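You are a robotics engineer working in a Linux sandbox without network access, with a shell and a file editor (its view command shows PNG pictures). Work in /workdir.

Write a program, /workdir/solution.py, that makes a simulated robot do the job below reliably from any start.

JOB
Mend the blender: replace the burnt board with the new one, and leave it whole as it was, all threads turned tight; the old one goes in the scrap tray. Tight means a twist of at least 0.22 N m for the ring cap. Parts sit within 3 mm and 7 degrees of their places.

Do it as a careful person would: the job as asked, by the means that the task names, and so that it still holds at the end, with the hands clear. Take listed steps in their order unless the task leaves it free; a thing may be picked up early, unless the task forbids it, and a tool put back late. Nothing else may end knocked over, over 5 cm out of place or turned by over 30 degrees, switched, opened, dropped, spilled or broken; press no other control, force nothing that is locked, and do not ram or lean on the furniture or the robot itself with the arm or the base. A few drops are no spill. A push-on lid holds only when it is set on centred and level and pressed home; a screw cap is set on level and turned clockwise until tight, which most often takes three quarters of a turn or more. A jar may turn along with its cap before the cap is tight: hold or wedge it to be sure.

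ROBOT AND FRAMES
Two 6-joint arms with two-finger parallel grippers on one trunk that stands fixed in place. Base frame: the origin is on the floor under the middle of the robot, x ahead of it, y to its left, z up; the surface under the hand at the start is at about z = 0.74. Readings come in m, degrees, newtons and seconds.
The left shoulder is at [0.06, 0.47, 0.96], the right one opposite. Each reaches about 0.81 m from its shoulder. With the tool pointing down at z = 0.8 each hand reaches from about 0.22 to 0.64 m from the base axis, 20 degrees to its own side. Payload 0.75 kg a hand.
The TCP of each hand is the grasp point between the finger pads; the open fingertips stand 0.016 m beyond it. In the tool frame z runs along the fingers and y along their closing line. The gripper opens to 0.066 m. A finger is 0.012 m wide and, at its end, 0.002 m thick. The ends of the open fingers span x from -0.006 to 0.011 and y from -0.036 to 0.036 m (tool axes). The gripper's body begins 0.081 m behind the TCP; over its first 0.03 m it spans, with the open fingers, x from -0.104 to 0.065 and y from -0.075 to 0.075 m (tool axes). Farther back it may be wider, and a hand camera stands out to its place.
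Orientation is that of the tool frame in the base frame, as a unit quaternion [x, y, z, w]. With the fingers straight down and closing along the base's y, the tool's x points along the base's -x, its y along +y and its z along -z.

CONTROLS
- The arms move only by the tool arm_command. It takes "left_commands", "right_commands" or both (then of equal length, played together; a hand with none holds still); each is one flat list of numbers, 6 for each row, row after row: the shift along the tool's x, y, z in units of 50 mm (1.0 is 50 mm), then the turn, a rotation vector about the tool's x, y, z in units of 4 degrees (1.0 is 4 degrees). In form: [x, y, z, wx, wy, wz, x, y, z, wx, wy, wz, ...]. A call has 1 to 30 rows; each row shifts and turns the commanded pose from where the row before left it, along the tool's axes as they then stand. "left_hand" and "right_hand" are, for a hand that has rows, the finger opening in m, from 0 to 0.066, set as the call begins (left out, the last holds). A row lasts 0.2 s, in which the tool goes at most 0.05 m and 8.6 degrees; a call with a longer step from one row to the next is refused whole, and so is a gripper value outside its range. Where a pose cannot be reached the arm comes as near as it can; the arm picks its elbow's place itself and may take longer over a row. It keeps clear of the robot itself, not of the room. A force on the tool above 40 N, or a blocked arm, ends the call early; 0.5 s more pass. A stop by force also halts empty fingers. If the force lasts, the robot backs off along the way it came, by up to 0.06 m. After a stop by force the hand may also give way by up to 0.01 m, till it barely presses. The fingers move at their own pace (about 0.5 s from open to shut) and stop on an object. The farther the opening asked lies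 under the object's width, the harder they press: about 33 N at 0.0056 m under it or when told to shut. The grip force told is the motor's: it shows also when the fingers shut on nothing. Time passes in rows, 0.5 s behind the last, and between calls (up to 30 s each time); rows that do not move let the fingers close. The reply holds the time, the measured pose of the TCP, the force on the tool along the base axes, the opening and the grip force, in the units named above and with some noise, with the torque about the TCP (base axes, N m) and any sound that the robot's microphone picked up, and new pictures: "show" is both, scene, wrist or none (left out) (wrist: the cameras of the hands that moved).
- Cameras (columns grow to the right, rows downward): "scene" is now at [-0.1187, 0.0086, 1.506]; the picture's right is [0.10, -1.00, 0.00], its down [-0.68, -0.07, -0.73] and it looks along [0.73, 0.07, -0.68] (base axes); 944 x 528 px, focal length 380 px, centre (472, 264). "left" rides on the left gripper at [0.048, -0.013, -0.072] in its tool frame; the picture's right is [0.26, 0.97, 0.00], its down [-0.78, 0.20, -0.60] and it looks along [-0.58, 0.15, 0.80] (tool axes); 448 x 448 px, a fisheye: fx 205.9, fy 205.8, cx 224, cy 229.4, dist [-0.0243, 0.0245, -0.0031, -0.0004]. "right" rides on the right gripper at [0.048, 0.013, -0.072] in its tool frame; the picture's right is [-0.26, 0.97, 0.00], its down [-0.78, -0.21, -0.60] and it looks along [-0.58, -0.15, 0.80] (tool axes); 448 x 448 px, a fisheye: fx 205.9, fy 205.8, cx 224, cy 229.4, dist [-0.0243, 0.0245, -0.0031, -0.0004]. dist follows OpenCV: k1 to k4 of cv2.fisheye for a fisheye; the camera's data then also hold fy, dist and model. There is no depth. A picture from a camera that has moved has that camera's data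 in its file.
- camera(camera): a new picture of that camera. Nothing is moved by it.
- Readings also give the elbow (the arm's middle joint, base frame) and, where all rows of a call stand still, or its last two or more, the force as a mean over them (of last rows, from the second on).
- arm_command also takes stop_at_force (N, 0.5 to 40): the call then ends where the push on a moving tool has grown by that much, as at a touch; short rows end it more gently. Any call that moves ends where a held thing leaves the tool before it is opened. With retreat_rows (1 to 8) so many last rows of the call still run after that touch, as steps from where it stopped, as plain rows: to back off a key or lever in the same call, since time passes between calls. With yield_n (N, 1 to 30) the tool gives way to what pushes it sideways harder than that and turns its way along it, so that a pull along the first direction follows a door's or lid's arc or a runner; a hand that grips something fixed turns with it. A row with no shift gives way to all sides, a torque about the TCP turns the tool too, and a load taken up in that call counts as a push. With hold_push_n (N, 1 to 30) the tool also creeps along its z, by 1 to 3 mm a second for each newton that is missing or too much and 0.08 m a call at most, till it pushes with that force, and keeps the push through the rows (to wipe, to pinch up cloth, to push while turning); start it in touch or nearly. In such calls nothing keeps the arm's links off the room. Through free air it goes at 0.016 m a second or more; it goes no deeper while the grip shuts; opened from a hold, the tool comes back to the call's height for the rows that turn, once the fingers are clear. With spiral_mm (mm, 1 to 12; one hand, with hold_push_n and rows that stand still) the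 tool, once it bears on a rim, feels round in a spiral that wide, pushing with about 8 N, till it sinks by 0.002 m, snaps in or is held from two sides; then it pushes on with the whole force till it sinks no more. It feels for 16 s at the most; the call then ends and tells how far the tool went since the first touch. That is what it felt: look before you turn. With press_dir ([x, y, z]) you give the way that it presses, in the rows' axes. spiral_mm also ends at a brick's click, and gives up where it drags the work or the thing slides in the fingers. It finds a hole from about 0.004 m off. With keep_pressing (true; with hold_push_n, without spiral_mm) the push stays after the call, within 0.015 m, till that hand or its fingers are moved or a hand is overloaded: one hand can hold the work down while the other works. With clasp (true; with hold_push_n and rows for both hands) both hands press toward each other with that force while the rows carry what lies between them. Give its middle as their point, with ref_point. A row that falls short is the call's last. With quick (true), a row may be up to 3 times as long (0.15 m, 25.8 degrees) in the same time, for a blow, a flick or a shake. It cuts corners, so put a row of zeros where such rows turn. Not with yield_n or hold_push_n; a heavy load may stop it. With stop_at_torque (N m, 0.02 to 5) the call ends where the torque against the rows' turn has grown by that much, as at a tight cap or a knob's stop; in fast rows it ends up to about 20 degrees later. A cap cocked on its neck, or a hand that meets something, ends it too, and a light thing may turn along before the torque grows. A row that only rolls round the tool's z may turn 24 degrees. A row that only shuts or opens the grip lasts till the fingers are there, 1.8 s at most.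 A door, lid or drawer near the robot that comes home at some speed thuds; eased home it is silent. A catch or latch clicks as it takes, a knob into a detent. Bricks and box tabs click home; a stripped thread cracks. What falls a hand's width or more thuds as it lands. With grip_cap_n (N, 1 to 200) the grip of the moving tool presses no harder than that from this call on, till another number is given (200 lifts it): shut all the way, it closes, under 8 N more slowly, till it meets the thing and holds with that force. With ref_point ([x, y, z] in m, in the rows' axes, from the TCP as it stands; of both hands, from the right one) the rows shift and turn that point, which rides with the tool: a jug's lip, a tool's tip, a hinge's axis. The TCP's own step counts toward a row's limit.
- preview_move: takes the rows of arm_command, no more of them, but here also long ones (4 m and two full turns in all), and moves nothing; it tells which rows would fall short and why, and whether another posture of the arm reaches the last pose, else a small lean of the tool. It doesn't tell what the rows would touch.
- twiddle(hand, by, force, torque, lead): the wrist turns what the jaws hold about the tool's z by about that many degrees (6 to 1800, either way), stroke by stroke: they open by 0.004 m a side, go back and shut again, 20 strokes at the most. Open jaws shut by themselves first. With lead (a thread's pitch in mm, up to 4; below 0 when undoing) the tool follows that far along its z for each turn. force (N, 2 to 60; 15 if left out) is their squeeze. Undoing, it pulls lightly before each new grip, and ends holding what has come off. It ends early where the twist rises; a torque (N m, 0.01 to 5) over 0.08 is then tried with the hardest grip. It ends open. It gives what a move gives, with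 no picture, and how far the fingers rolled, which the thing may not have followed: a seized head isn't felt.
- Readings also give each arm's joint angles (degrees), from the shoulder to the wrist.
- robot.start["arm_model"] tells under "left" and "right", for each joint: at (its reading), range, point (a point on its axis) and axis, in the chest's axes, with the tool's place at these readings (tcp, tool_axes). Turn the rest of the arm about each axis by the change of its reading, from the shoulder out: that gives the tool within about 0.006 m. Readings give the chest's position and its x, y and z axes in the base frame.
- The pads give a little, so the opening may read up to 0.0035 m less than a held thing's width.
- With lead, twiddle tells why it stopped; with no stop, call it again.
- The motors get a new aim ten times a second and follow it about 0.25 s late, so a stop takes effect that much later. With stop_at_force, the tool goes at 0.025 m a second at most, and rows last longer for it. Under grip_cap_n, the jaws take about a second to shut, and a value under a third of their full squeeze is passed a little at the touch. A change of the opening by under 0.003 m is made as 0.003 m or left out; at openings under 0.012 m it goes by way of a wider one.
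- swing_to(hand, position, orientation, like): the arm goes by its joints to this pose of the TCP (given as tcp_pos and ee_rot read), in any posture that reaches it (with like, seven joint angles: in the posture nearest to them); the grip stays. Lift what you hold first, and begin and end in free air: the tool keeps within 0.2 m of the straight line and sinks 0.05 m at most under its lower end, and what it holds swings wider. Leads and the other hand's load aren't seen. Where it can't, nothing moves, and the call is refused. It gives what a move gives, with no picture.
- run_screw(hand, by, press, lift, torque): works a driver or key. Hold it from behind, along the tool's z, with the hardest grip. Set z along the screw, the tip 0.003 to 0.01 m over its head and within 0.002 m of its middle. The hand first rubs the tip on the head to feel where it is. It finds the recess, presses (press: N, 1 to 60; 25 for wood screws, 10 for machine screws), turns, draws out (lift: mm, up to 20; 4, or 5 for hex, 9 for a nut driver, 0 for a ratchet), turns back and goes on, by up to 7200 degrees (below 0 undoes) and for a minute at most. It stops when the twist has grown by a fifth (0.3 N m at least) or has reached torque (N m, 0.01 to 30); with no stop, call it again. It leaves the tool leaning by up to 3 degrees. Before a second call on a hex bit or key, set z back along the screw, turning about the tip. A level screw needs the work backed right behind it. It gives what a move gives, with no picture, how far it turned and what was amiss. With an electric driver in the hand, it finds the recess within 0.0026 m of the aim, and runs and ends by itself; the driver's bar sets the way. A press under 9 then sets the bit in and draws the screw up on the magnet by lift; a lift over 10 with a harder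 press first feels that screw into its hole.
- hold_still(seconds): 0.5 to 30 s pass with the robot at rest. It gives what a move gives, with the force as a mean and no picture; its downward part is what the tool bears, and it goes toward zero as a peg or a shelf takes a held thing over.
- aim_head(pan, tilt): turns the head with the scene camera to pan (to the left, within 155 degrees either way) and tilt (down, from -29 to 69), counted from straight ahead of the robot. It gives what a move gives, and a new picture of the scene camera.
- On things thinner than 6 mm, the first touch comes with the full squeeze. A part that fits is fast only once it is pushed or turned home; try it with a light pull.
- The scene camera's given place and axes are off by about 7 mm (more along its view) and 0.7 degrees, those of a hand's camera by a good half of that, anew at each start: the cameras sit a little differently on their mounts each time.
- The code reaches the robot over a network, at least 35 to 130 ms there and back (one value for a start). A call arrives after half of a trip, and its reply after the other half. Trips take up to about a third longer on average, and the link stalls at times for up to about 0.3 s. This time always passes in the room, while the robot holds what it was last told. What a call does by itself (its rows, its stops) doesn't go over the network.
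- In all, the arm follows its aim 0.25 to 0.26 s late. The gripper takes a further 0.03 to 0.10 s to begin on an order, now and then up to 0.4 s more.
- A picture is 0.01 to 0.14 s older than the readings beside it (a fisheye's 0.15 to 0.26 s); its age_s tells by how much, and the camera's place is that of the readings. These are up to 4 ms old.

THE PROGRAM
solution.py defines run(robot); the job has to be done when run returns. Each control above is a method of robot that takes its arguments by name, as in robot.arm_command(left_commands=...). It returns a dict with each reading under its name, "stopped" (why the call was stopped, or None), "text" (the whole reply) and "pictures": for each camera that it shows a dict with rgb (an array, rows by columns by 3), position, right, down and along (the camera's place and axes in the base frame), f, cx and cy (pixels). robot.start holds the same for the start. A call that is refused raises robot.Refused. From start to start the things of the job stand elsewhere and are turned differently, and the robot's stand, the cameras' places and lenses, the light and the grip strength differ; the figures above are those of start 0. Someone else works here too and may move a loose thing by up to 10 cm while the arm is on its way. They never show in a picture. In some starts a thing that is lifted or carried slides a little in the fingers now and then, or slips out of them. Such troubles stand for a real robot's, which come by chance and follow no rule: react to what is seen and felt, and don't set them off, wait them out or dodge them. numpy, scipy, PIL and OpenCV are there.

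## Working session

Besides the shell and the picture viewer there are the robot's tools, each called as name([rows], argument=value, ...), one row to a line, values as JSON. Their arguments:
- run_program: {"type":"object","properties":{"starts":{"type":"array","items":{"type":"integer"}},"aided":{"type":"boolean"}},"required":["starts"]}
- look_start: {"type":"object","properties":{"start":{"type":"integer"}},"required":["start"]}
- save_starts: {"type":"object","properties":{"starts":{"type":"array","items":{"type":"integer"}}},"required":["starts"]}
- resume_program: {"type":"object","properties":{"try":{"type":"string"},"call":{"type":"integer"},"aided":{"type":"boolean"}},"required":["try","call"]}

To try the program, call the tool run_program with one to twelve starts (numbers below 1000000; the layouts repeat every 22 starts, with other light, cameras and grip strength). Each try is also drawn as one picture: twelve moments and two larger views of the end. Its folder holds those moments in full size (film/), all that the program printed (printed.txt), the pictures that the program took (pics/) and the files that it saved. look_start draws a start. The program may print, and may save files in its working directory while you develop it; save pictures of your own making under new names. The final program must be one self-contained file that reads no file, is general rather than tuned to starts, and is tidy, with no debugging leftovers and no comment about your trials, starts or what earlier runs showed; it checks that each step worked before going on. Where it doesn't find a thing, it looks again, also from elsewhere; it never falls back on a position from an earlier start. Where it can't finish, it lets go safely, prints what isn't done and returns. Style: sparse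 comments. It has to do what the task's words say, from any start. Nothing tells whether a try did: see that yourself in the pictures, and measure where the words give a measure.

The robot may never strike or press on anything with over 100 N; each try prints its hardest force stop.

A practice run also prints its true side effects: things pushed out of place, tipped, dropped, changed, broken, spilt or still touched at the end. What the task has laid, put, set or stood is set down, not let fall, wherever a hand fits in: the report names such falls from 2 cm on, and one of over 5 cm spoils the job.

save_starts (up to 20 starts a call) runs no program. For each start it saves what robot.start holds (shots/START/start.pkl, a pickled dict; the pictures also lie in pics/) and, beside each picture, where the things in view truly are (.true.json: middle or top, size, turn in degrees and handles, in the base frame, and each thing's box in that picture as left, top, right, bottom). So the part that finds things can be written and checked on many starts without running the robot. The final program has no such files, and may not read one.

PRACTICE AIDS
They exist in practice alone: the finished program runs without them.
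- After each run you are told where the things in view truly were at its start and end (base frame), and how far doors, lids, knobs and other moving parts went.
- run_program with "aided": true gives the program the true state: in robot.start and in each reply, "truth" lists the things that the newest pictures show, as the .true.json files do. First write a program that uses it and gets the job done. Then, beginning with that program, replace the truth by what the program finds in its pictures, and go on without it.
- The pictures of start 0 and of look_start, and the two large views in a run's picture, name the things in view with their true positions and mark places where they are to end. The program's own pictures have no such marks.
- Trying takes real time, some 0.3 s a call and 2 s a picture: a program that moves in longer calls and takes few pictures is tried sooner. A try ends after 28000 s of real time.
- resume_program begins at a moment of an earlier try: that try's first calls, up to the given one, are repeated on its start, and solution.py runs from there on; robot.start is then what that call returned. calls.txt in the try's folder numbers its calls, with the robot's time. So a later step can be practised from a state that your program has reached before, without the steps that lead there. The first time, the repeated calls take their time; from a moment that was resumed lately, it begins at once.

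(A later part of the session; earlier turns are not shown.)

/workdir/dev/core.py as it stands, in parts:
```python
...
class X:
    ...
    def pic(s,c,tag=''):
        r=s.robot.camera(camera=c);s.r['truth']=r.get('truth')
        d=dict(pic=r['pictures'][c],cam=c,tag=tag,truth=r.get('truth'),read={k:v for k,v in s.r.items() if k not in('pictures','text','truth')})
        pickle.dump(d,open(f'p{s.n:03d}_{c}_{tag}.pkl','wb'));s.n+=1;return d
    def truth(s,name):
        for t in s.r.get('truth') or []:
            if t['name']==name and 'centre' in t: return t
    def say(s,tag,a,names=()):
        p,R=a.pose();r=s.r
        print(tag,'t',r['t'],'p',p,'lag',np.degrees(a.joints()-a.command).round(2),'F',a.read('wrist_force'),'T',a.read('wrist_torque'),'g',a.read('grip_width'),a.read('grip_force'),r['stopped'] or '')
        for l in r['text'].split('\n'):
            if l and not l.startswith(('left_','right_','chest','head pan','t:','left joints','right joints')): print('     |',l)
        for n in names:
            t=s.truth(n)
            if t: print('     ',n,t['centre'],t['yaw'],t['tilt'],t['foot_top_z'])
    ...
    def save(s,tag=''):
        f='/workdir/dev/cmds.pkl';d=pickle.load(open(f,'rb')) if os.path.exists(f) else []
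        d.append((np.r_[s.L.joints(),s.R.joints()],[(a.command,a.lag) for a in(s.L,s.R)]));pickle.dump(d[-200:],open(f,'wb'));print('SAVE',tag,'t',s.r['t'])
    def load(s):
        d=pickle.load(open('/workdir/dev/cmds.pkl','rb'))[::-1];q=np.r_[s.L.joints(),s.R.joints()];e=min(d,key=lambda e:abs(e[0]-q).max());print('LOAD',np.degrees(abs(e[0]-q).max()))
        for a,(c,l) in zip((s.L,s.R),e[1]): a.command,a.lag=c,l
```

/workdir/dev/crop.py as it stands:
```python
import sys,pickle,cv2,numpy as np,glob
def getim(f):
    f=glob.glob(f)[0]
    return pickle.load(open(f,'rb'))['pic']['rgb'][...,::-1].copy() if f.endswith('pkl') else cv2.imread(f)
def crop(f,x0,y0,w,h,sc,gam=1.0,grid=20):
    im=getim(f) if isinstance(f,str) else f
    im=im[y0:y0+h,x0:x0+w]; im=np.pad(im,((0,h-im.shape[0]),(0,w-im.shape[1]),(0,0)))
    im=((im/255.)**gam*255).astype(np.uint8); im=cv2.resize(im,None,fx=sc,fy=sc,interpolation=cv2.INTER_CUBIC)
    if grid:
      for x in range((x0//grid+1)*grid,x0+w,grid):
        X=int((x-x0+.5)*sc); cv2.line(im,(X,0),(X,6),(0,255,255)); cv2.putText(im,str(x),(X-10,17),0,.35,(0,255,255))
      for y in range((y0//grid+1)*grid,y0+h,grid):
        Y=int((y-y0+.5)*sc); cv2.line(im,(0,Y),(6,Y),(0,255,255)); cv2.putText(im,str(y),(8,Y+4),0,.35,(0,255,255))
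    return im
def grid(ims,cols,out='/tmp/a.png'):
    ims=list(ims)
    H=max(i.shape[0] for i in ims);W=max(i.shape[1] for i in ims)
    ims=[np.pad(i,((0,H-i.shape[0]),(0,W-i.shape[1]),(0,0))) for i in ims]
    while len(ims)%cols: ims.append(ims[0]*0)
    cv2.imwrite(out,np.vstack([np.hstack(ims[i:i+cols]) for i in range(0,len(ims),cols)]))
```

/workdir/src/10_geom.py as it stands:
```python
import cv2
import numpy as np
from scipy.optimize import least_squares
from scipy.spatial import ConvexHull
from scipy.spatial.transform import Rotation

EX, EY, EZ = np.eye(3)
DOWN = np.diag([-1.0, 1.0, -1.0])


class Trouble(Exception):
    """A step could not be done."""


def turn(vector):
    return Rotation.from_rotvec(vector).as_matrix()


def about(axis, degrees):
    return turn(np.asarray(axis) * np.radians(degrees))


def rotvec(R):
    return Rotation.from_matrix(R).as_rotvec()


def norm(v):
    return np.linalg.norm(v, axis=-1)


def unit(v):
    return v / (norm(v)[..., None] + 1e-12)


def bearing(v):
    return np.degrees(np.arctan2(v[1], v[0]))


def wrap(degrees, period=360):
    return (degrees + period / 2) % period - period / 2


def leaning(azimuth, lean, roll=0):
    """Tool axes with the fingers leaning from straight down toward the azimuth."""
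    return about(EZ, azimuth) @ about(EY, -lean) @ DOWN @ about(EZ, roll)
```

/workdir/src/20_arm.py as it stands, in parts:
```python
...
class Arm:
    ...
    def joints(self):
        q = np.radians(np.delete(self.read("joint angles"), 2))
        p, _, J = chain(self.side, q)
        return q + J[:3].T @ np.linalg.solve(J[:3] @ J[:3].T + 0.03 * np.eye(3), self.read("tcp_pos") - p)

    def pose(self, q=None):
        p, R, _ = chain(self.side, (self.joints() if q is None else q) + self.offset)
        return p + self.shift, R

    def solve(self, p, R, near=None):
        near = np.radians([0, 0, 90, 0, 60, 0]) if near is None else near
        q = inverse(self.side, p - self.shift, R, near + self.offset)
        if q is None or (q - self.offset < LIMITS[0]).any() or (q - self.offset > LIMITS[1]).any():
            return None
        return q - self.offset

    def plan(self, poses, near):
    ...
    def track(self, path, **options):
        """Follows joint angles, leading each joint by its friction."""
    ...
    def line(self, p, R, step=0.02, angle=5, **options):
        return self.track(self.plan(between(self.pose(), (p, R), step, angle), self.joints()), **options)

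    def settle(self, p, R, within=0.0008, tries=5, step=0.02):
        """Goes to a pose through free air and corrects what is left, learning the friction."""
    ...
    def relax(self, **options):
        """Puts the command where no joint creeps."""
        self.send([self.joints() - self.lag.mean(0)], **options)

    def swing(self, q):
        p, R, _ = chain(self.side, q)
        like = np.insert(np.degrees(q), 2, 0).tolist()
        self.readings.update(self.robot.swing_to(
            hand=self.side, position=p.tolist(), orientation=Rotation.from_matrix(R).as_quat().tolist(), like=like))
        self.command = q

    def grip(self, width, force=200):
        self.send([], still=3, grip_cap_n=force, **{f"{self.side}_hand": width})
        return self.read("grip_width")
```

run_program(starts=[6], aided=true)

```text
start 6: the program ran to its end; ended at 218 s after 144 calls; force stops 0; side effects: none; picture: runs/017_start6/film.png
truly, at the start (base frame, m): new board middle [0.481, 0.225, 0.744], turned 4.0 degrees; handle shell middle [0.42, 0.12, 0.903], turned -90.0 degrees; ring cap middle [0.42, 0.12, 0.947], turned -90.0 degrees; top knob middle [0.42, 0.12, 0.96], turned -90.0 degrees; scrap tray top [0.46, -0.18, 0.744], turned -90.0 degrees; blender body middle [0.42, 0.12, 0.854], turned -90.0 degrees; scrap tray middle [0.46, -0.18, 0.757], turned -90.0 degrees; board block middle [0.48, 0.32, 0.748], turned -90.0 degrees
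truly, at the end (base frame, m): new board middle [0.481, 0.225, 0.744], turned 4.0 degrees; handle shell middle [0.42, 0.12, 0.903], turned -87.0 degrees; ring cap middle [0.42, 0.12, 0.949], turned 149.0 degrees; top knob middle [0.299, 0.301, 0.746], turned -89.0 degrees; scrap tray top [0.46, -0.18, 0.744], turned -90.0 degrees; blender body middle [0.42, 0.12, 0.854], turned -87.0 degrees; scrap tray middle [0.46, -0.18, 0.757], turned -90.0 degrees; board block middle [0.48, 0.32, 0.748], turned -90.0 degrees; leaflet middle [0.72, -0.077, 0.873], turned -86.0 degrees
 170.4 p [0.4219 0.1169 0.9597] lag [ 0.07  0.53  0.44  0.01 -0.02 -0.52] F [-6.0, 3.7, -0.3] T [0.1, -0.01, -0.09] g 0.051 29.4 
      ring cap [0.42, 0.12, 0.948] -61.0 0 [0.942, 0.954]
turn 60 t 173.1 p [0.4237 0.1173 0.9597] lag [ 0.18  0.48  0.52 -0.18 -0.32 -0.41] F [-4.2, 2.8, 0.7] T [-0.22, -0.14, -0.1] g 0.051 28.9 
      ring cap [0.421, 0.12, 0.948] -31.0 0 [0.942, 0.955]
turn 90 t 175.6 p [0.4235 0.12   0.9602] lag [ 0.06  2.6   0.19 -0.05  0.28 -0.11] F [7.8, -6.7, -3.5] T [0.08, 0.03, -0.04] g 0.051 29.5 
      ring cap [0.42, 0.121, 0.949] 0.0 0 [0.942, 0.955]
turn 120 t 178.1 p [0.4241 0.1212 0.96  ] lag [ 0.11  2.73  0.01  0.15  0.25 -0.26] F [10.5, -10.8, 2.2] T [0.16, 0.34, -0.05] g 0.051 29.0 
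      ring cap [0.42, 0.12, 0.949] 30.0 0 [0.943, 0.955]
      handle shell [0.42, 0.12, 0.904] -87.0 0 [0.866, 0.941]
 t 192.8 p [0.4195 0.1162 0.96  ] lag [-0.03  1.43  0.42  0.    0.01 -0.07] F [2.5, -2.1, 0.4] T [-0.03, -0.03, 0.0] g 0.066 0.0 
      ring cap [0.42, 0.12, 0.949] 30.0 0 [0.943, 0.955]
      handle shell [0.42, 0.12, 0.903] -87.0 0 [0.866, 0.941]
      blender body [0.42, 0.12, 0.854] -87.0 0 [0.746, 0.963]
SAVE stroke t 192.8
grip t 194.3 p [0.4195 0.1162 0.9601] lag [-0.03  1.43  0.41  0.    0.01 -0.07] F [1.0, -0.5, -0.4] T [-0.03, 0.03, 0.02] g 0.051 29.1 
turn 30 t 196.7 p [0.4219 0.1171 0.9603] lag [ 0.08  0.31  0.79 -0.15 -0.2  -0.18] F [-5.3, 5.5, 0.3] T [0.14, -0.02, -0.04] g 0.051 29.2 
      ring cap [0.42, 0.121, 0.949] 60.0 0 [0.943, 0.955]
turn 60 t 199.2 p [0.424  0.1185 0.9603] lag [-0.03  0.39  0.64 -0.06 -0.09 -0.47] F [-1.5, 1.6, 2.1] T [0.22, 0.04, -0.05] g 0.051 29.1 
      ring cap [0.42, 0.121, 0.949] 90.0 0 [0.943, 0.955]
turn 90 t 201.9 p [0.4254 0.1201 0.9605] lag [-0.06  2.54  0.08 -0.08  0.19 -0.37] F [9.6, -8.8, -0.2] T [0.26, 0.17, -0.04] g 0.051 29.2 
      ring cap [0.421, 0.121, 0.949] 120.0 0 [0.943, 0.955]
turn 120 t 204.4 p [0.4256 0.1216 0.9605] lag [-0.05  2.66 -0.13 -0.09  0.34 -0.52] F [9.5, -10.6, 0.7] T [0.22, 0.15, -0.02] g 0.051 28.9 
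      ring cap [0.421, 0.121, 0.949] 149.0 0 [0.943, 0.955]
      handle shell [0.421, 0.121, 0.904] -87.0 0 [0.866, 0.941]
 t 218.0 p [0.4184 0.1163 0.9596] lag [-0.01  1.37  0.55 -0.1  -0.13 -0.14] F [-0.2, 0.3, -1.7] T [-0.14, -0.14, -0.02] g 0.066 0.2 
      ring cap [0.42, 0.12, 0.949] 149.0 0 [0.943, 0.955]
      handle shell [0.42, 0.12, 0.903] -87.0 0 [0.866, 0.941]
      blender body [0.42, 0.12, 0.854] -87.0 0 [0.746, 0.963]
SAVE stroke t 218.0
```

```bash
cd /workdir; sed 's/lag \[[^]]*\]//' runs/017_start6/printed.txt | cut -c1-140 | head -78
```

```text
held t 26.1 p [0.4167 0.1162 0.818 ]  F [1.8, 2.1, 0.9] T [0.22, -0.1, -0.08] g 0.0552 28.8 
pulled t 44.0 p [0.4218 0.1178 0.997 ]  F [-8.9, 7.4, -4.3] T [-0.07, -0.2, 0.01] g 0.0369 28.9 
     | heard: pop
R t 44.0 p [0.4166 0.116  0.818 ]  F [1.7, 1.5, 0.1] T [0.12, -0.06, 0.0] g 0.0552 29.1 
     | heard: pop
      top knob [0.418, 0.121, 0.986] -90.0 0 [0.979, 0.993]
      ring cap [0.419, 0.12, 0.947] -90.0 0 [0.941, 0.953]
      handle shell [0.419, 0.12, 0.904] -90.0 0 [0.866, 0.941]
      blender body [0.419, 0.12, 0.855] -90.0 0 [0.746, 0.963]
R off t 48.7 p [0.3839 0.0621 0.8216]  F [0.0, -0.2, -2.5] T [0.1, -0.07, 0.05] g 0.066 0.0 
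      top knob [0.419, 0.12, 0.987] -90.0 0 [0.98, 0.993]
      ring cap [0.42, 0.12, 0.947] -90.0 0 [0.941, 0.953]
      handle shell [0.42, 0.12, 0.903] -90.0 0 [0.866, 0.941]
      blender body [0.42, 0.12, 0.854] -90.0 0 [0.746, 0.963]
set t 63.0 p [0.3024 0.2987 0.7574]  F [-0.5, 1.8, 17.2] T [0.17, 0.37, 0.04] g 0.0369 28.8 
at t 87.7 p [0.4187 0.1166 0.9586]  F [-4.0, 4.3, -3.0] T [-0.18, -0.09, 0.02] g 0.066 0.1 
      top knob [0.299, 0.301, 0.746] -89.0 0 [0.74, 0.753]
      ring cap [0.42, 0.12, 0.947] -90.0 0 [0.941, 0.953]
      handle shell [0.42, 0.12, 0.903] -90.0 0 [0.866, 0.941]
      blender body [0.42, 0.12, 0.854] -90.0 0 [0.746, 0.963]
SAVE at ring t 87.7
grip t 89.2 p [0.4188 0.1166 0.9587]  F [-3.4, 2.9, -0.8] T [-0.14, -0.08, 0.0] g 0.051 28.8 
turn 30 t 91.6 p [0.4213 0.1163 0.9588]  F [-8.1, 8.7, -0.1] T [0.15, 0.25, -0.06] g 0.051 29.3 
      ring cap [0.42, 0.12, 0.947] -60.0 0 [0.941, 0.953]
turn 60 t 94.3 p [0.4237 0.1173 0.9588]  F [-1.1, 2.0, 4.3] T [0.27, 0.14, -0.07] g 0.051 29.0 
      ring cap [0.42, 0.12, 0.947] -30.0 0 [0.941, 0.953]
turn 90 t 96.8 p [0.4239 0.1191 0.959 ]  F [9.9, -9.0, -2.8] T [0.01, 0.03, -0.03] g 0.051 28.9 
      ring cap [0.42, 0.12, 0.947] 0.0 0 [0.941, 0.953]
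turn 120 t 99.3 p [0.4241 0.121  0.9589]  F [9.0, -8.8, -2.6] T [0.06, -0.02, -0.06] g 0.051 29.1 
      ring cap [0.42, 0.12, 0.947] 30.0 0 [0.941, 0.953]
      handle shell [0.42, 0.12, 0.904] -87.0 0 [0.866, 0.941]
 t 117.0 p [0.4193 0.1154 0.9584]  F [-5.2, 5.1, -3.8] T [-0.11, -0.1, 0.02] g 0.066 0.1 
      ring cap [0.42, 0.12, 0.947] 30.0 0 [0.941, 0.953]
      handle shell [0.42, 0.12, 0.903] -87.0 0 [0.866, 0.941]
      blender body [0.42, 0.12, 0.854] -87.0 0 [0.746, 0.963]
SAVE stroke t 117.0
grip t 118.6 p [0.4192 0.1154 0.9586]  F [-1.9, 1.2, 0.0] T [0.05, 0.06, -0.01] g 0.051 28.7 
turn 30 t 121.0 p [0.4217 0.1155 0.9586]  F [-8.4, 8.2, -0.1] T [-0.04, -0.15, -0.09] g 0.051 29.1 
      ring cap [0.42, 0.12, 0.947] 60.0 0 [0.941, 0.954]
turn 60 t 123.6 p [0.4238 0.117  0.9589]  F [-8.6, 9.6, -0.3] T [-0.08, -0.19, -0.02] g 0.051 29.1 
      ring cap [0.42, 0.12, 0.948] 90.0 0 [0.942, 0.954]
turn 90 t 126.1 p [0.425  0.1191 0.9589]  F [4.3, -3.3, -2.2] T [-0.01, -0.33, -0.05] g 0.051 28.6 
      ring cap [0.42, 0.12, 0.948] 120.0 0 [0.942, 0.954]
turn 120 t 128.6 p [0.4253 0.1209 0.9589]  F [10.8, -9.6, 0.7] T [0.18, 0.03, -0.05] g 0.051 29.6 
      ring cap [0.42, 0.12, 0.948] 150.0 0 [0.942, 0.954]
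      handle shell [0.42, 0.12, 0.904] -87.0 0 [0.866, 0.941]
 t 143.0 p [0.4196 0.1166 0.9591]  F [-4.0, 3.0, -2.9] T [-0.08, -0.06, -0.02] g 0.066 0.1 
      ring cap [0.42, 0.12, 0.948] 150.0 0 [0.942, 0.954]
      handle shell [0.42, 0.12, 0.903] -87.0 0 [0.866, 0.941]
      blender body [0.42, 0.12, 0.854] -87.0 0 [0.746, 0.963]
SAVE stroke t 143.0
grip t 144.4 p [0.4196 0.1165 0.9592]  F [-3.9, 3.1, -0.6] T [-0.12, -0.1, -0.04] g 0.051 28.6 
turn 30 t 146.8 p [0.4217 0.117  0.9594]  F [-9.2, 8.2, 0.1] T [-0.01, -0.09, -0.03] g 0.051 28.8 
      ring cap [0.42, 0.12, 0.948] 180.0 0 [0.942, 0.954]
turn 60 t 149.3 p [0.4242 0.1182 0.9598]  F [-7.7, 8.2, -0.1] T [0.03, -0.34, -0.07] g 0.051 28.8 
      ring cap [0.421, 0.121, 0.948] -150.0 0 [0.942, 0.954]
turn 90 t 152.0 p [0.425  0.119  0.9596]  F [5.6, -6.0, -4.7] T [-0.05, -0.11, -0.03] g 0.051 28.6 
      ring cap [0.421, 0.12, 0.948] -120.0 0 [0.942, 0.954]
turn 120 t 154.6 p [0.4254 0.1218 0.9597]  F [10.0, -10.4, -0.1] T [0.24, 0.12, -0.09] g 0.051 29.0 
      ring cap [0.422, 0.121, 0.948] -90.0 1 [0.942, 0.955]
      handle shell [0.422, 0.121, 0.904] -87.0 1 [0.866, 0.942]
 t 166.3 p [0.4188 0.1168 0.9596]  F [-2.5, 2.6, -1.9] T [-0.1, -0.1, 0.0] g 0.066 0.0 
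      ring cap [0.42, 0.12, 0.948] -90.0 0 [0.942, 0.954]
      handle shell [0.42, 0.12, 0.903] -87.0 0 [0.866, 0.941]
      blender body [0.42, 0.12, 0.854] -88.0 0 [0.746, 0.963]
SAVE stroke t 166.3
grip t 167.8 p [0.4188 0.1168 0.9598]  F [-3.5, 3.9, -0.6] T [-0.16, -0.06, 0.0] g 0.051 29.0 
turn 30 t 170.4 p [0.4219 0.1169 0.9597]  F [-6.0, 3.7, -0.3] T [0.1, -0.01, -0.09] g 0.051 29.4 
      ring cap [0.42, 0.12, 0.948] -61.0 0 [0.942, 0.954]
turn 60 t 173.1 p [0.4237 0.1173 0.9597]  F [-4.2, 2.8, 0.7] T [-0.22, -0.14, -0.1] g 0.051 28.9 
      ring cap [0.421, 0.12, 0.948] -31.0 0 [0.942, 0.955]
turn 90 t 175.6 p [0.4235 0.12   0.9602]  F [7.8, -6.7, -3.5] T [0.08, 0.03, -0.04] g 0.051 29.5 
      ring cap [0.42, 0.121, 0.949] 0.0 0 [0.942, 0.955]
turn 120 t 178.1 p [0.4241 0.1212 0.96  ]  F [10.5, -10.8, 2.2] T [0.16, 0.34, -0.05] g 0.051 29.0 
      ring cap [0.42, 0.12, 0.949] 30.0 0 [0.943, 0.955]
      handle shell [0.42, 0.12, 0.904] -87.0 0 [0.866, 0.941]
 t 192.8 p [0.4195 0.1162 0.96  ]  F [2.5, -2.1, 0.4] T [-0.03, -0.03, 0.0] g 0.066 0.0 
      ring cap [0.42, 0.12, 0.949] 30.0 0 [0.943, 0.955]
```

```bash
cd /workdir; tail -1 runs/017_start6/calls.txt; cat > solution.py <<'E'
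import sys; sys.path.insert(0,'/workdir/dev')
from core import *
N=('top knob','ring cap','handle shell','blender body')
def run(robot):
    x=X(robot);B=np.array([.42,.12,0]);L,R=x.L,x.R;x.load()
    R.shift[:]=[0,0,-.004];L.shift[:]=[.0005,0,-.002]
    Q=leaning(-44,0,60);K=-Q[:,0]*.0036;z=.9605
    for k in range(9):
        L.grip(0,200);p=B+[0,0,z]
        Qs=[about(EZ,a)@Q for a in np.arange(6,121,6)];L.track(L.plan([(p-Q1[:,0]*.0036,Q1) for Q1 in Qs],L.joints()))
        x.pic('scene');x.say('turned %d'%(600+120*k+120),L,N[1:2])
        p1,Q1=L.pose();L.line(p1+EZ*.005,Q1,.002);x.pic('scene');x.say('   lift',L,N[1:3])
        if x.truth('ring cap')['centre'][2]-x.truth('handle shell')['centre'][2]>.0515: break
        L.line(p1,Q1,.002);L.grip(.066);z+=.0004;L.settle(B+K+[0,0,z],Q,tries=3);L.relax()
    x.save('free');x.pic('right','free')
    L.line(p1+EZ*.03,Q1,.004);x.pic('right','free');x.pic('left','free');x.pic('scene');x.say('   up',L,N[1:3]);x.save('up')
E
```

```text
144 218.1 s camera
```

resume_program(try="017_start6", call=144, aided=true)

```text
start 6: the program ran to its end; ended at 325 s after 53 calls; force stops 0; side effects: rw cap is still touched; picture: runs/018_start6/film.png
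truly, at the start (base frame, m): new board middle [0.481, 0.225, 0.744], turned 4.0 degrees; handle shell middle [0.42, 0.12, 0.903], turned -90.0 degrees; ring cap middle [0.42, 0.12, 0.947], turned -90.0 degrees; top knob middle [0.42, 0.12, 0.96], turned -90.0 degrees; scrap tray top [0.46, -0.18, 0.744], turned -90.0 degrees; blender body middle [0.42, 0.12, 0.854], turned -90.0 degrees; scrap tray middle [0.46, -0.18, 0.757], turned -90.0 degrees; board block middle [0.48, 0.32, 0.748], turned -90.0 degrees
truly, at the end (base frame, m): new board middle [0.481, 0.225, 0.744], turned 4.0 degrees; handle shell middle [0.42, 0.12, 0.903], turned -87.0 degrees; ring cap middle [0.42, 0.121, 0.982], turned 28.0 degrees; top knob middle [0.299, 0.301, 0.746], turned -89.0 degrees; burnt board middle [0.409, 0.119, 0.899], turned -87.0 degrees; scrap tray top [0.46, -0.18, 0.744], turned -90.0 degrees; blender body middle [0.42, 0.12, 0.854], turned -87.0 degrees; scrap tray middle [0.46, -0.18, 0.757], turned -90.0 degrees; board block middle [0.48, 0.32, 0.748], turned -90.0 degrees; leaflet middle [0.72, -0.077, 0.873], turned -86.0 degrees
 -0.06, -0.07] g 0.051 28.9 
      ring cap [0.42, 0.121, 0.949] -90.0 0 [0.943, 0.956]
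   lift t 227.2 p [0.4248 0.1218 0.9653] lag [-0.14  2.47  0.61 -0.08  0.01 -0.35] F [-4.1, 4.4, -8.9] T [-0.1, -0.22, -0.01] g 0.051 29.2 
      ring cap [0.42, 0.121, 0.955] -90.0 0 [0.949, 0.961]
      handle shell [0.42, 0.12, 0.909] -87.0 0 [0.871, 0.946]
turned 840 t 248.1 p [0.4252 0.1219 0.9612] lag [-0.01  2.58 -0.15 -0.29  0.23 -0.53] F [9.3, -9.9, 1.8] T [0.32, 0.27, -0.12] g 0.051 28.8 
      ring cap [0.421, 0.121, 0.95] 29.0 0 [0.944, 0.956]
   lift t 250.2 p [0.4245 0.1218 0.9664] lag [ 0.02  2.47  0.76 -0.18 -0.19 -0.23] F [-3.9, 4.0, -9.4] T [-0.18, -0.24, -0.03] g 0.051 28.7 
      ring cap [0.421, 0.121, 0.955] 29.0 0 [0.949, 0.961]
      handle shell [0.421, 0.121, 0.908] -87.0 0 [0.871, 0.946]
turned 960 t 270.1 p [0.4248 0.1226 0.9623] lag [-0.11  2.32  0.14 -0.06  0.07 -0.73] F [10.0, -9.8, 2.0] T [0.39, 0.08, -0.06] g 0.0507 29.4 
      ring cap [0.421, 0.122, 0.95] 148.0 1 [0.944, 0.957]
   lift t 272.2 p [0.4243 0.1226 0.967 ] lag [-0.13  2.48  0.81  0.07 -0.26 -0.53] F [-4.0, 3.2, -9.6] T [-0.16, -0.24, -0.05] g 0.0507 28.9 
      ring cap [0.421, 0.122, 0.955] 148.0 0 [0.949, 0.961]
      handle shell [0.421, 0.121, 0.908] -87.0 0 [0.87, 0.946]
turned 1080 t 294.5 p [0.4242 0.1223 0.9612] lag [-0.    2.34  0.31 -0.11 -0.2  -0.42] F [10.4, -8.9, 2.3] T [0.33, 0.2, -0.02] g 0.0507 28.6 
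      ring cap [0.42, 0.121, 0.951] -92.0 0 [0.945, 0.957]
   lift t 296.6 p [0.4235 0.1225 0.9657] lag [ 0.03  2.71  0.51 -0.1   0.08 -0.32] F [-2.4, 1.9, -9.3] T [-0.37, -0.35, -0.03] g 0.0507 28.8 
      ring cap [0.42, 0.122, 0.955] -92.0 0 [0.949, 0.961]
      handle shell [0.42, 0.121, 0.908] -87.0 0 [0.87, 0.946]
turned 1200 t 319.6 p [0.4232 0.1209 0.9624] lag [ 0.03  2.47 -0.06 -0.21  0.14 -0.21] F [10.0, -10.6, 2.5] T [0.11, 0.14, -0.04] g 0.0507 29.0 
      ring cap [0.42, 0.12, 0.951] 28.0 1 [0.944, 0.958]
   lift t 321.7 p [0.4228 0.1209 0.9684] lag [ 0.01  2.68  0.66 -0.07 -0.06 -0.21] F [-1.0, 0.0, -4.8] T [-0.13, -0.22, -0.02] g 0.0507 28.7 
      ring cap [0.42, 0.12, 0.957] 28.0 1 [0.95, 0.963]
      handle shell [0.42, 0.12, 0.903] -87.0 0 [0.866, 0.941]
SAVE free t 321.7
   up t 324.5 p [0.4231 0.1215 0.9925] lag [-0.02  2.72  0.8   0.04 -0.16 -0.21] F [1.0, -1.2, -5.7] T [-0.24, -0.14, -0.02] g 0.0507 29.2 
      ring cap [0.42, 0.121, 0.982] 28.0 1 [0.975, 0.988]
      handle shell [0.42, 0.12, 0.903] -87.0 0 [0.866, 0.941]
SAVE up t 324.5
```

```bash
cd /workdir; sed 's/lag \[[^]]*\]//' runs/018_start6/printed.txt | cut -c1-120 | head -30; tail -1 runs/018_start6/calls.txt; cd dev;  python - <<'E'
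from crop import *
r='../runs/018_start6/';R=sorted(glob.glob(r+'*right*'))
grid([crop(R[-1],150,230,180,180,4,grid=0),crop(r+'*left_free*',100,80,240,240,3,grid=0),crop(sorted(glob.glob(r+'*scene*'))[-1],460,140,120,120,6,grid=0)],3)
E
```

```text
LOAD 0.02512488502029857
turned 720 t 225.1 p [0.425  0.1215 0.9601]  F [9.4, -7.9, 0.8] T [0.37, -0.06, -0.07] g 0.051 28.9 
      ring cap [0.42, 0.121, 0.949] -90.0 0 [0.943, 0.956]
   lift t 227.2 p [0.4248 0.1218 0.9653]  F [-4.1, 4.4, -8.9] T [-0.1, -0.22, -0.01] g 0.051 29.2 
      ring cap [0.42, 0.121, 0.955] -90.0 0 [0.949, 0.961]
      handle shell [0.42, 0.12, 0.909] -87.0 0 [0.871, 0.946]
turned 840 t 248.1 p [0.4252 0.1219 0.9612]  F [9.3, -9.9, 1.8] T [0.32, 0.27, -0.12] g 0.051 28.8 
      ring cap [0.421, 0.121, 0.95] 29.0 0 [0.944, 0.956]
   lift t 250.2 p [0.4245 0.1218 0.9664]  F [-3.9, 4.0, -9.4] T [-0.18, -0.24, -0.03] g 0.051 28.7 
      ring cap [0.421, 0.121, 0.955] 29.0 0 [0.949, 0.961]
      handle shell [0.421, 0.121, 0.908] -87.0 0 [0.871, 0.946]
turned 960 t 270.1 p [0.4248 0.1226 0.9623]  F [10.0, -9.8, 2.0] T [0.39, 0.08, -0.06] g 0.0507 29.4 
      ring cap [0.421, 0.122, 0.95] 148.0 1 [0.944, 0.957]
   lift t 272.2 p [0.4243 0.1226 0.967 ]  F [-4.0, 3.2, -9.6] T [-0.16, -0.24, -0.05] g 0.0507 28.9 
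      ring cap [0.421, 0.122, 0.955] 148.0 0 [0.949, 0.961]
      handle shell [0.421, 0.121, 0.908] -87.0 0 [0.87, 0.946]
turned 1080 t 294.5 p [0.4242 0.1223 0.9612]  F [10.4, -8.9, 2.3] T [0.33, 0.2, -0.02] g 0.0507 28.6 
      ring cap [0.42, 0.121, 0.951] -92.0 0 [0.945, 0.957]
   lift t 296.6 p [0.4235 0.1225 0.9657]  F [-2.4, 1.9, -9.3] T [-0.37, -0.35, -0.03] g 0.0507 28.8 
      ring cap [0.42, 0.122, 0.955] -92.0 0 [0.949, 0.961]
      handle shell [0.42, 0.121, 0.908] -87.0 0 [0.87, 0.946]
turned 1200 t 319.6 p [0.4232 0.1209 0.9624]  F [10.0, -10.6, 2.5] T [0.11, 0.14, -0.04] g 0.0507 29.0 
      ring cap [0.42, 0.12, 0.951] 28.0 1 [0.944, 0.958]
   lift t 321.7 p [0.4228 0.1209 0.9684]  F [-1.0, 0.0, -4.8] T [-0.13, -0.22, -0.02] g 0.0507 28.7 
      ring cap [0.42, 0.12, 0.957] 28.0 1 [0.95, 0.963]
      handle shell [0.42, 0.12, 0.903] -87.0 0 [0.866, 0.941]
SAVE free t 321.7
   up t 324.5 p [0.4231 0.1215 0.9925]  F [1.0, -1.2, -5.7] T [-0.24, -0.14, -0.02] g 0.0507 29.2 
      ring cap [0.42, 0.121, 0.982] 28.0 1 [0.975, 0.988]
      handle shell [0.42, 0.12, 0.903] -87.0 0 [0.866, 0.941]
197 324.8 s camera
```

View /tmp/a.png

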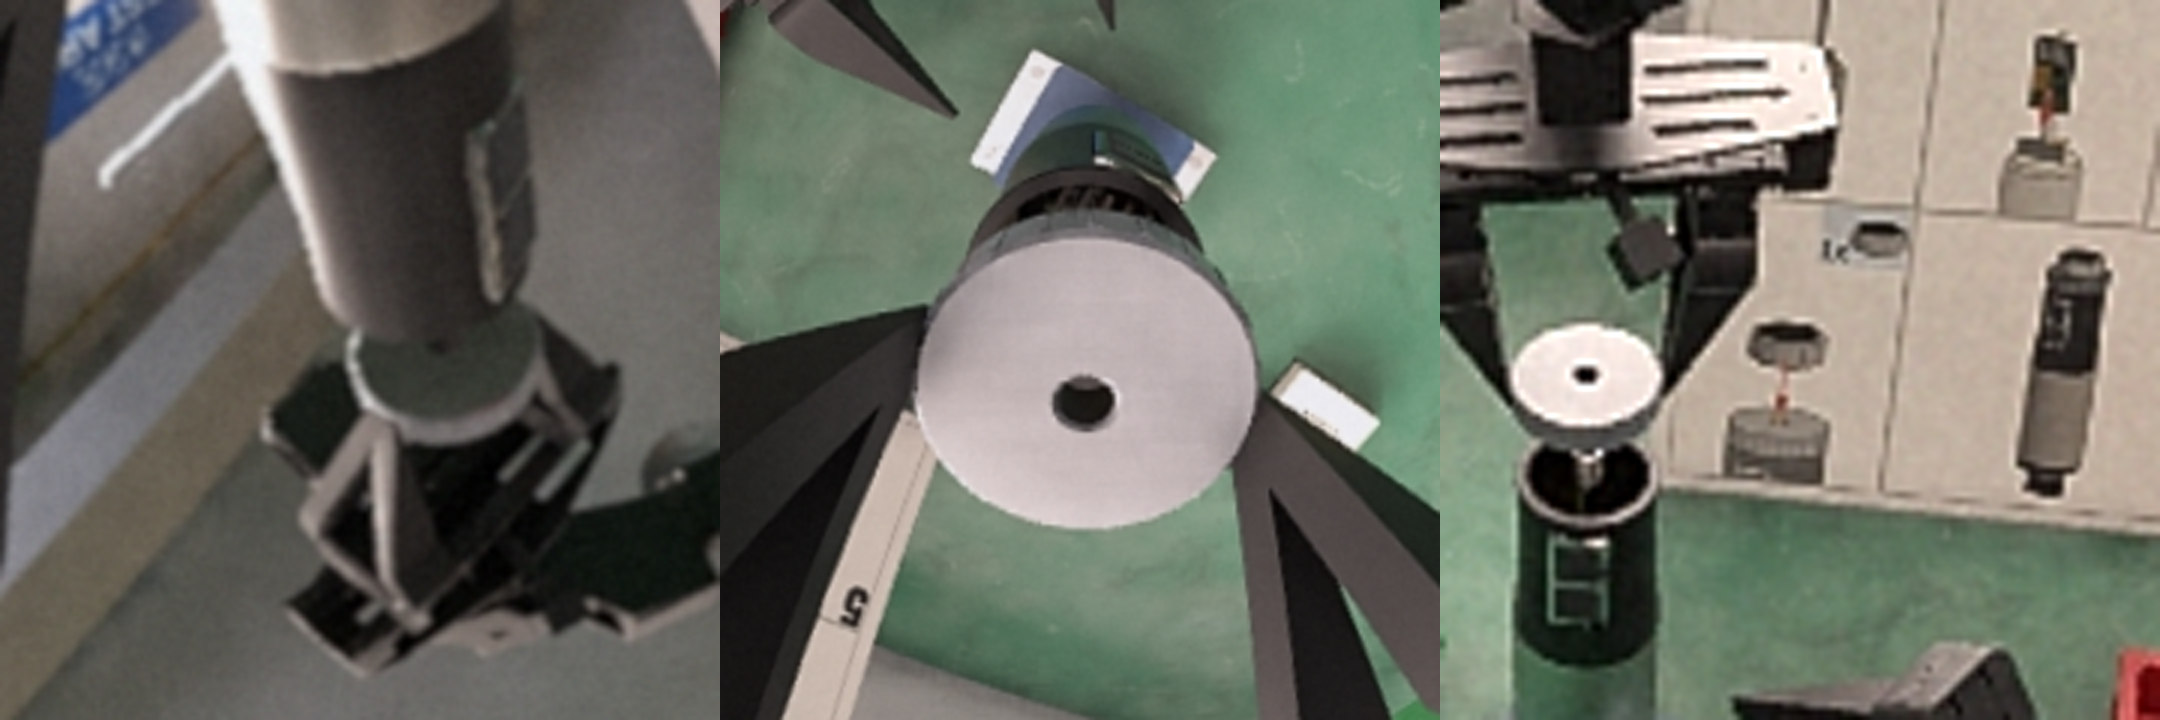

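```bash
cd /workdir
cat > solution.py <<'E'
import sys; sys.path.insert(0,'/workdir/dev')
from core import *
N=('top knob','ring cap','handle shell','blender body','burnt board')
def run(robot):
    x=X(robot);B=np.array([.42,.12,0]);L,R=x.L,x.R;x.load()
    R.shift[:]=[0,0,-.004];L.shift[:]=[.0005,0,-.002]
    Q=leaning(-44,0);K=-Q[:,0]*.0036;T=np.array([.36,.38,0])
    L.line(B+K+[0,0,1.02],Q);L.line(T+K+[0,0,1.0],Q,.03);L.settle(T+K+[0,0,.775],Q,step=.03)
    L.line(T+K+[0,0,.7565],Q,.003);x.say('set',L);L.grip(.066);L.line(T+K+[0,0,.82],Q);x.pic('left','ringdown');L.line(T+K+[0,0,1.0],Q,.03)
    L.settle(B+K+[0,0,1.01],Q);x.pic('left','shell');x.say('',L,N)
    L.settle(B+K+[0,0,.935],Q,step=.01);L.relax();x.pic('left','shell');L.grip(0,15);x.say('grip',L,N)
    p=L.pose()[0]
    for z in(.003,.006,.012,.03,.07,.11):
        L.line(p+EZ*z,Q,.005);x.pic('scene');x.say('lift',L,N[2:4])
    x.pic('left','shellup');x.pic('right','shellup');x.save('shell up')
    T=np.array([.24,.36,0])
    L.line(T+K+[0,0,1.04],Q,.03);L.settle(T+K+[0,0,.825],Q,step=.03);L.line(T+K+[0,0,.8075],Q,.003);x.say('set',L);L.grip(.066);L.line(T+K+[0,0,.88],Q);x.pic('left','shelldown');x.say('',L,N)
    L.line(T+K+[0,0,1.0],Q,.03);x.pic('scene','open');x.pic('right','open');x.save('open')
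    for az,lean,d,z in((-44,0,.0,1.0),(-44,25,.05,.97),(-44,50,.05,.95),(-10,40,.05,.94),(-80,45,.05,.94)):
        u=about(EZ,az)@EX;q=L.solve(B-d*u+EZ*z,leaning(az,lean))
        if q is None: continue
        L.swing(q);x.pic('left','open')
    print(x.r['truth'])
E
```

```text
(no output)
```

resume_program(try="018_start6", call=197, aided=true)

```text
start 6: the program ran to its end; ended at 416 s after 60 calls; force stops 0; side effects: none; picture: runs/019_start6/film.png
truly, at the start (base frame, m): new board middle [0.481, 0.225, 0.744], turned 4.0 degrees; handle shell middle [0.42, 0.12, 0.903], turned -90.0 degrees; ring cap middle [0.42, 0.12, 0.947], turned -90.0 degrees; top knob middle [0.42, 0.12, 0.96], turned -90.0 degrees; scrap tray top [0.46, -0.18, 0.744], turned -90.0 degrees; blender body middle [0.42, 0.12, 0.854], turned -90.0 degrees; scrap tray middle [0.46, -0.18, 0.757], turned -90.0 degrees; board block middle [0.48, 0.32, 0.748], turned -90.0 degrees
truly, at the end (base frame, m): new board middle [0.481, 0.225, 0.744], turned 4.0 degrees; handle shell middle [0.242, 0.359, 0.777], turned -86.0 degrees; ring cap middle [0.361, 0.379, 0.746], turned -32.0 degrees; top knob middle [0.299, 0.301, 0.746], turned -89.0 degrees; burnt board middle [0.409, 0.119, 0.899], turned -87.0 degrees; scrap tray top [0.46, -0.18, 0.744], turned -90.0 degrees; blender body middle [0.42, 0.12, 0.854], turned -87.0 degrees; board block middle [0.48, 0.32, 0.748], turned -90.0 degrees; scrap tray middle [0.46, -0.18, 0.757], turned -90.0 degrees; leaflet middle [0.72, -0.077, 0.873], turned -86.0 degrees
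963]
lift t 384.3 p [0.4212 0.1178 1.0044] lag [-0.25  0.43  1.05 -0.04 -0.53 -0.06] F [-7.5, 7.7, -4.2] T [-0.11, -0.19, 0.02] g 0.0519 14.0 
      handle shell [0.419, 0.12, 0.973] -87.0 0 [0.935, 1.01]
      blender body [0.42, 0.12, 0.854] -87.0 0 [0.746, 0.963]
lift t 387.6 p [0.4225 0.1188 1.0458] lag [-0.15  0.63  0.44 -0.04 -0.06 -0.04] F [-12.0, 11.8, -7.7] T [-0.07, -0.21, -0.01] g 0.0519 13.2 
      handle shell [0.42, 0.121, 1.014] -87.0 0 [0.977, 1.052]
      blender body [0.42, 0.12, 0.854] -87.0 0 [0.746, 0.963]
SAVE shell up t 387.6
set t 398.5 p [0.2448 0.3579 0.8098] lag [-0.7  -0.17 -0.18  0.35  0.13 -1.27] F [-2.4, -0.2, 15.6] T [0.14, 0.21, -0.03] g 0.0519 13.6 
 t 402.5 p [0.2443 0.3576 0.8849] lag [-0.83  0.97  1.13  0.27 -0.67 -1.08] F [0.9, 0.1, -7.0] T [-0.16, -0.17, 0.02] g 0.066 0.0 
      top knob [0.299, 0.301, 0.746] -89.0 0 [0.74, 0.753]
      ring cap [0.361, 0.379, 0.746] -32.0 0 [0.74, 0.752]
      handle shell [0.242, 0.359, 0.777] -86.0 0 [0.74, 0.815]
      blender body [0.42, 0.12, 0.854] -87.0 0 [0.746, 0.963]
      burnt board [0.409, 0.119, 0.899] -87.0 2 [0.873, 0.925]
SAVE open t 404.6
[{'name': 'new board', 'centre': [0.481, 0.225, 0.744], 'size': [0.03, 0.01, 0.052], 'yaw': 4.0, 'tilt': 86, 'foot_top_z': [0.737, 0.751]}, {'name': 'handle shell', 'centre': [0.242, 0.359, 0.777], 'size': [0.056, 0.055, 0.075], 'yaw': -86.0, 'tilt': 0, 'foot_top_z': [0.74, 0.815]}, {'name': 'ring cap', 'centre': [0.361, 0.379, 0.746], 'size': [0.05, 0.05, 0.012], 'yaw': -32.0, 'tilt': 0, 'foot_top_z': [0.74, 0.752]}, {'name': 'top knob', 'centre': [0.299, 0.301, 0.746], 'size': [0.038, 0.038, 0.013], 'yaw': -89.0, 'tilt': 0, 'foot_top_z': [0.74, 0.753]}, {'name': 'burnt board', 'centre': [0.409, 0.119, 0.899], 'size': [0.03, 0.01, 0.052], 'yaw':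 -87.0, 'tilt': 2, 'foot_top_z': [0.873, 0.925]}, {'name': 'scrap tray', 'top': [0.46, -0.18, 0.744], 'size': [0.15, 0.11], 'yaw': -90.0}, {'name': 'blender body', 'centre': [0.42, 0.12, 0.854], 'size': [0.057, 0.057, 0.217], 'yaw': -87.0, 'tilt': 0, 'foot_top_z': [0.746, 0.963]}, {'name': 'board block', 'centre': [0.48, 0.32, 0.748], 'size': [0.07, 0.044, 0.017], 'yaw': -90.0, 'tilt': 0, 'foot_top_z': [0.74, 0.757]}, {'name': 'scrap tray', 'centre': [0.46, -0.18, 0.757], 'size': [0.16, 0.12, 0.035], 'yaw': -90.0, 'tilt': 0, 'foot_top_z': [0.74, 0.775]}, {'name': 'leaflet', 'centre': [0.72, -0.077, 0.873], 'size': [0.42, 0.193, 0.265], 'yaw': -86.0, 'tilt': 0, 'foot_top_z': [0.74, 1.005]}]
```

```bash
cd /workdir; sed 's/lag \[[^]]*\]//' runs/019_start6/printed.txt | cut -c1-120 | head -40; tail -1 runs/019_start6/calls.txt; cd dev;  python - <<'E'
from crop import *
r='../runs/019_start6/';R=sorted(glob.glob(r+'*left_open*'))
grid([crop(f,120,70,200,240,3,grid=0) for f in R+[r+'*right_open*']][:5]+[crop(r+'*right_open*',160,160,200,240,3,grid=0)],3)
E
```

```text
LOAD 0.0779231661192653
set t 344.0 p [0.3633 0.3772 0.7579]  F [-1.8, 0.0, 10.8] T [0.27, 0.12, -0.01] g 0.0507 28.7 
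 t 360.9 p [0.4227 0.1162 1.0109]  F [2.5, -1.1, -3.7] T [-0.01, 0.0, -0.04] g 0.0657 0.0 
      top knob [0.299, 0.301, 0.746] -89.0 0 [0.74, 0.753]
      ring cap [0.361, 0.379, 0.746] -32.0 0 [0.74, 0.752]
      handle shell [0.42, 0.12, 0.903] -87.0 0 [0.866, 0.941]
      blender body [0.42, 0.12, 0.854] -87.0 0 [0.746, 0.963]
      burnt board [0.409, 0.119, 0.899] -87.0 2 [0.873, 0.925]
grip t 373.3 p [0.422  0.1178 0.9353]  F [2.1, -1.8, -0.3] T [-0.02, -0.02, 0.0] g 0.0519 13.1 
      top knob [0.299, 0.301, 0.746] -89.0 0 [0.74, 0.753]
      ring cap [0.361, 0.379, 0.746] -32.0 0 [0.74, 0.752]
      handle shell [0.42, 0.119, 0.904] -87.0 0 [0.866, 0.941]
      blender body [0.42, 0.12, 0.854] -87.0 0 [0.746, 0.963]
      burnt board [0.409, 0.119, 0.899] -87.0 2 [0.873, 0.925]
lift t 374.7 p [0.4221 0.1186 0.9386]  F [-5.2, 3.8, -3.8] T [-0.12, -0.16, -0.03] g 0.0519 13.6 
      handle shell [0.42, 0.12, 0.907] -87.0 0 [0.869, 0.945]
      blender body [0.42, 0.12, 0.854] -87.0 0 [0.746, 0.963]
lift t 376.2 p [0.4222 0.1191 0.9419]  F [-1.6, 0.0, -4.8] T [-0.15, -0.16, 0.02] g 0.0519 13.1 
      handle shell [0.42, 0.121, 0.91] -87.0 0 [0.872, 0.948]
      blender body [0.42, 0.12, 0.854] -87.0 0 [0.746, 0.963]
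lift t 377.9 p [0.4208 0.1179 0.9476]  F [2.8, -1.5, -3.3] T [0.04, 0.07, -0.03] g 0.0519 14.0 
      handle shell [0.418, 0.12, 0.916] -87.0 0 [0.878, 0.954]
      blender body [0.42, 0.12, 0.854] -87.0 0 [0.746, 0.963]
lift t 380.4 p [0.4217 0.1185 0.9641]  F [-0.3, -0.3, -4.9] T [-0.12, -0.16, 0.06] g 0.0519 13.2 
      handle shell [0.419, 0.12, 0.932] -87.0 0 [0.895, 0.97]
      blender body [0.42, 0.12, 0.854] -87.0 0 [0.746, 0.963]
lift t 384.3 p [0.4212 0.1178 1.0044]  F [-7.5, 7.7, -4.2] T [-0.11, -0.19, 0.02] g 0.0519 14.0 
      handle shell [0.419, 0.12, 0.973] -87.0 0 [0.935, 1.01]
      blender body [0.42, 0.12, 0.854] -87.0 0 [0.746, 0.963]
lift t 387.6 p [0.4225 0.1188 1.0458]  F [-12.0, 11.8, -7.7] T [-0.07, -0.21, -0.01] g 0.0519 13.2 
      handle shell [0.42, 0.121, 1.014] -87.0 0 [0.977, 1.052]
      blender body [0.42, 0.12, 0.854] -87.0 0 [0.746, 0.963]
SAVE shell up t 387.6
set t 398.5 p [0.2448 0.3579 0.8098]  F [-2.4, -0.2, 15.6] T [0.14, 0.21, -0.03] g 0.0519 13.6 
 t 402.5 p [0.2443 0.3576 0.8849]  F [0.9, 0.1, -7.0] T [-0.16, -0.17, 0.02] g 0.066 0.0 
      top knob [0.299, 0.301, 0.746] -89.0 0 [0.74, 0.753]
      ring cap [0.361, 0.379, 0.746] -32.0 0 [0.74, 0.752]
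      handle shell [0.242, 0.359, 0.777] -86.0 0 [0.74, 0.815]
      blender body [0.42, 0.12, 0.854] -87.0 0 [0.746, 0.963]
      burnt board [0.409, 0.119, 0.899] -87.0 2 [0.873, 0.925]
257 415.4 s camera
```

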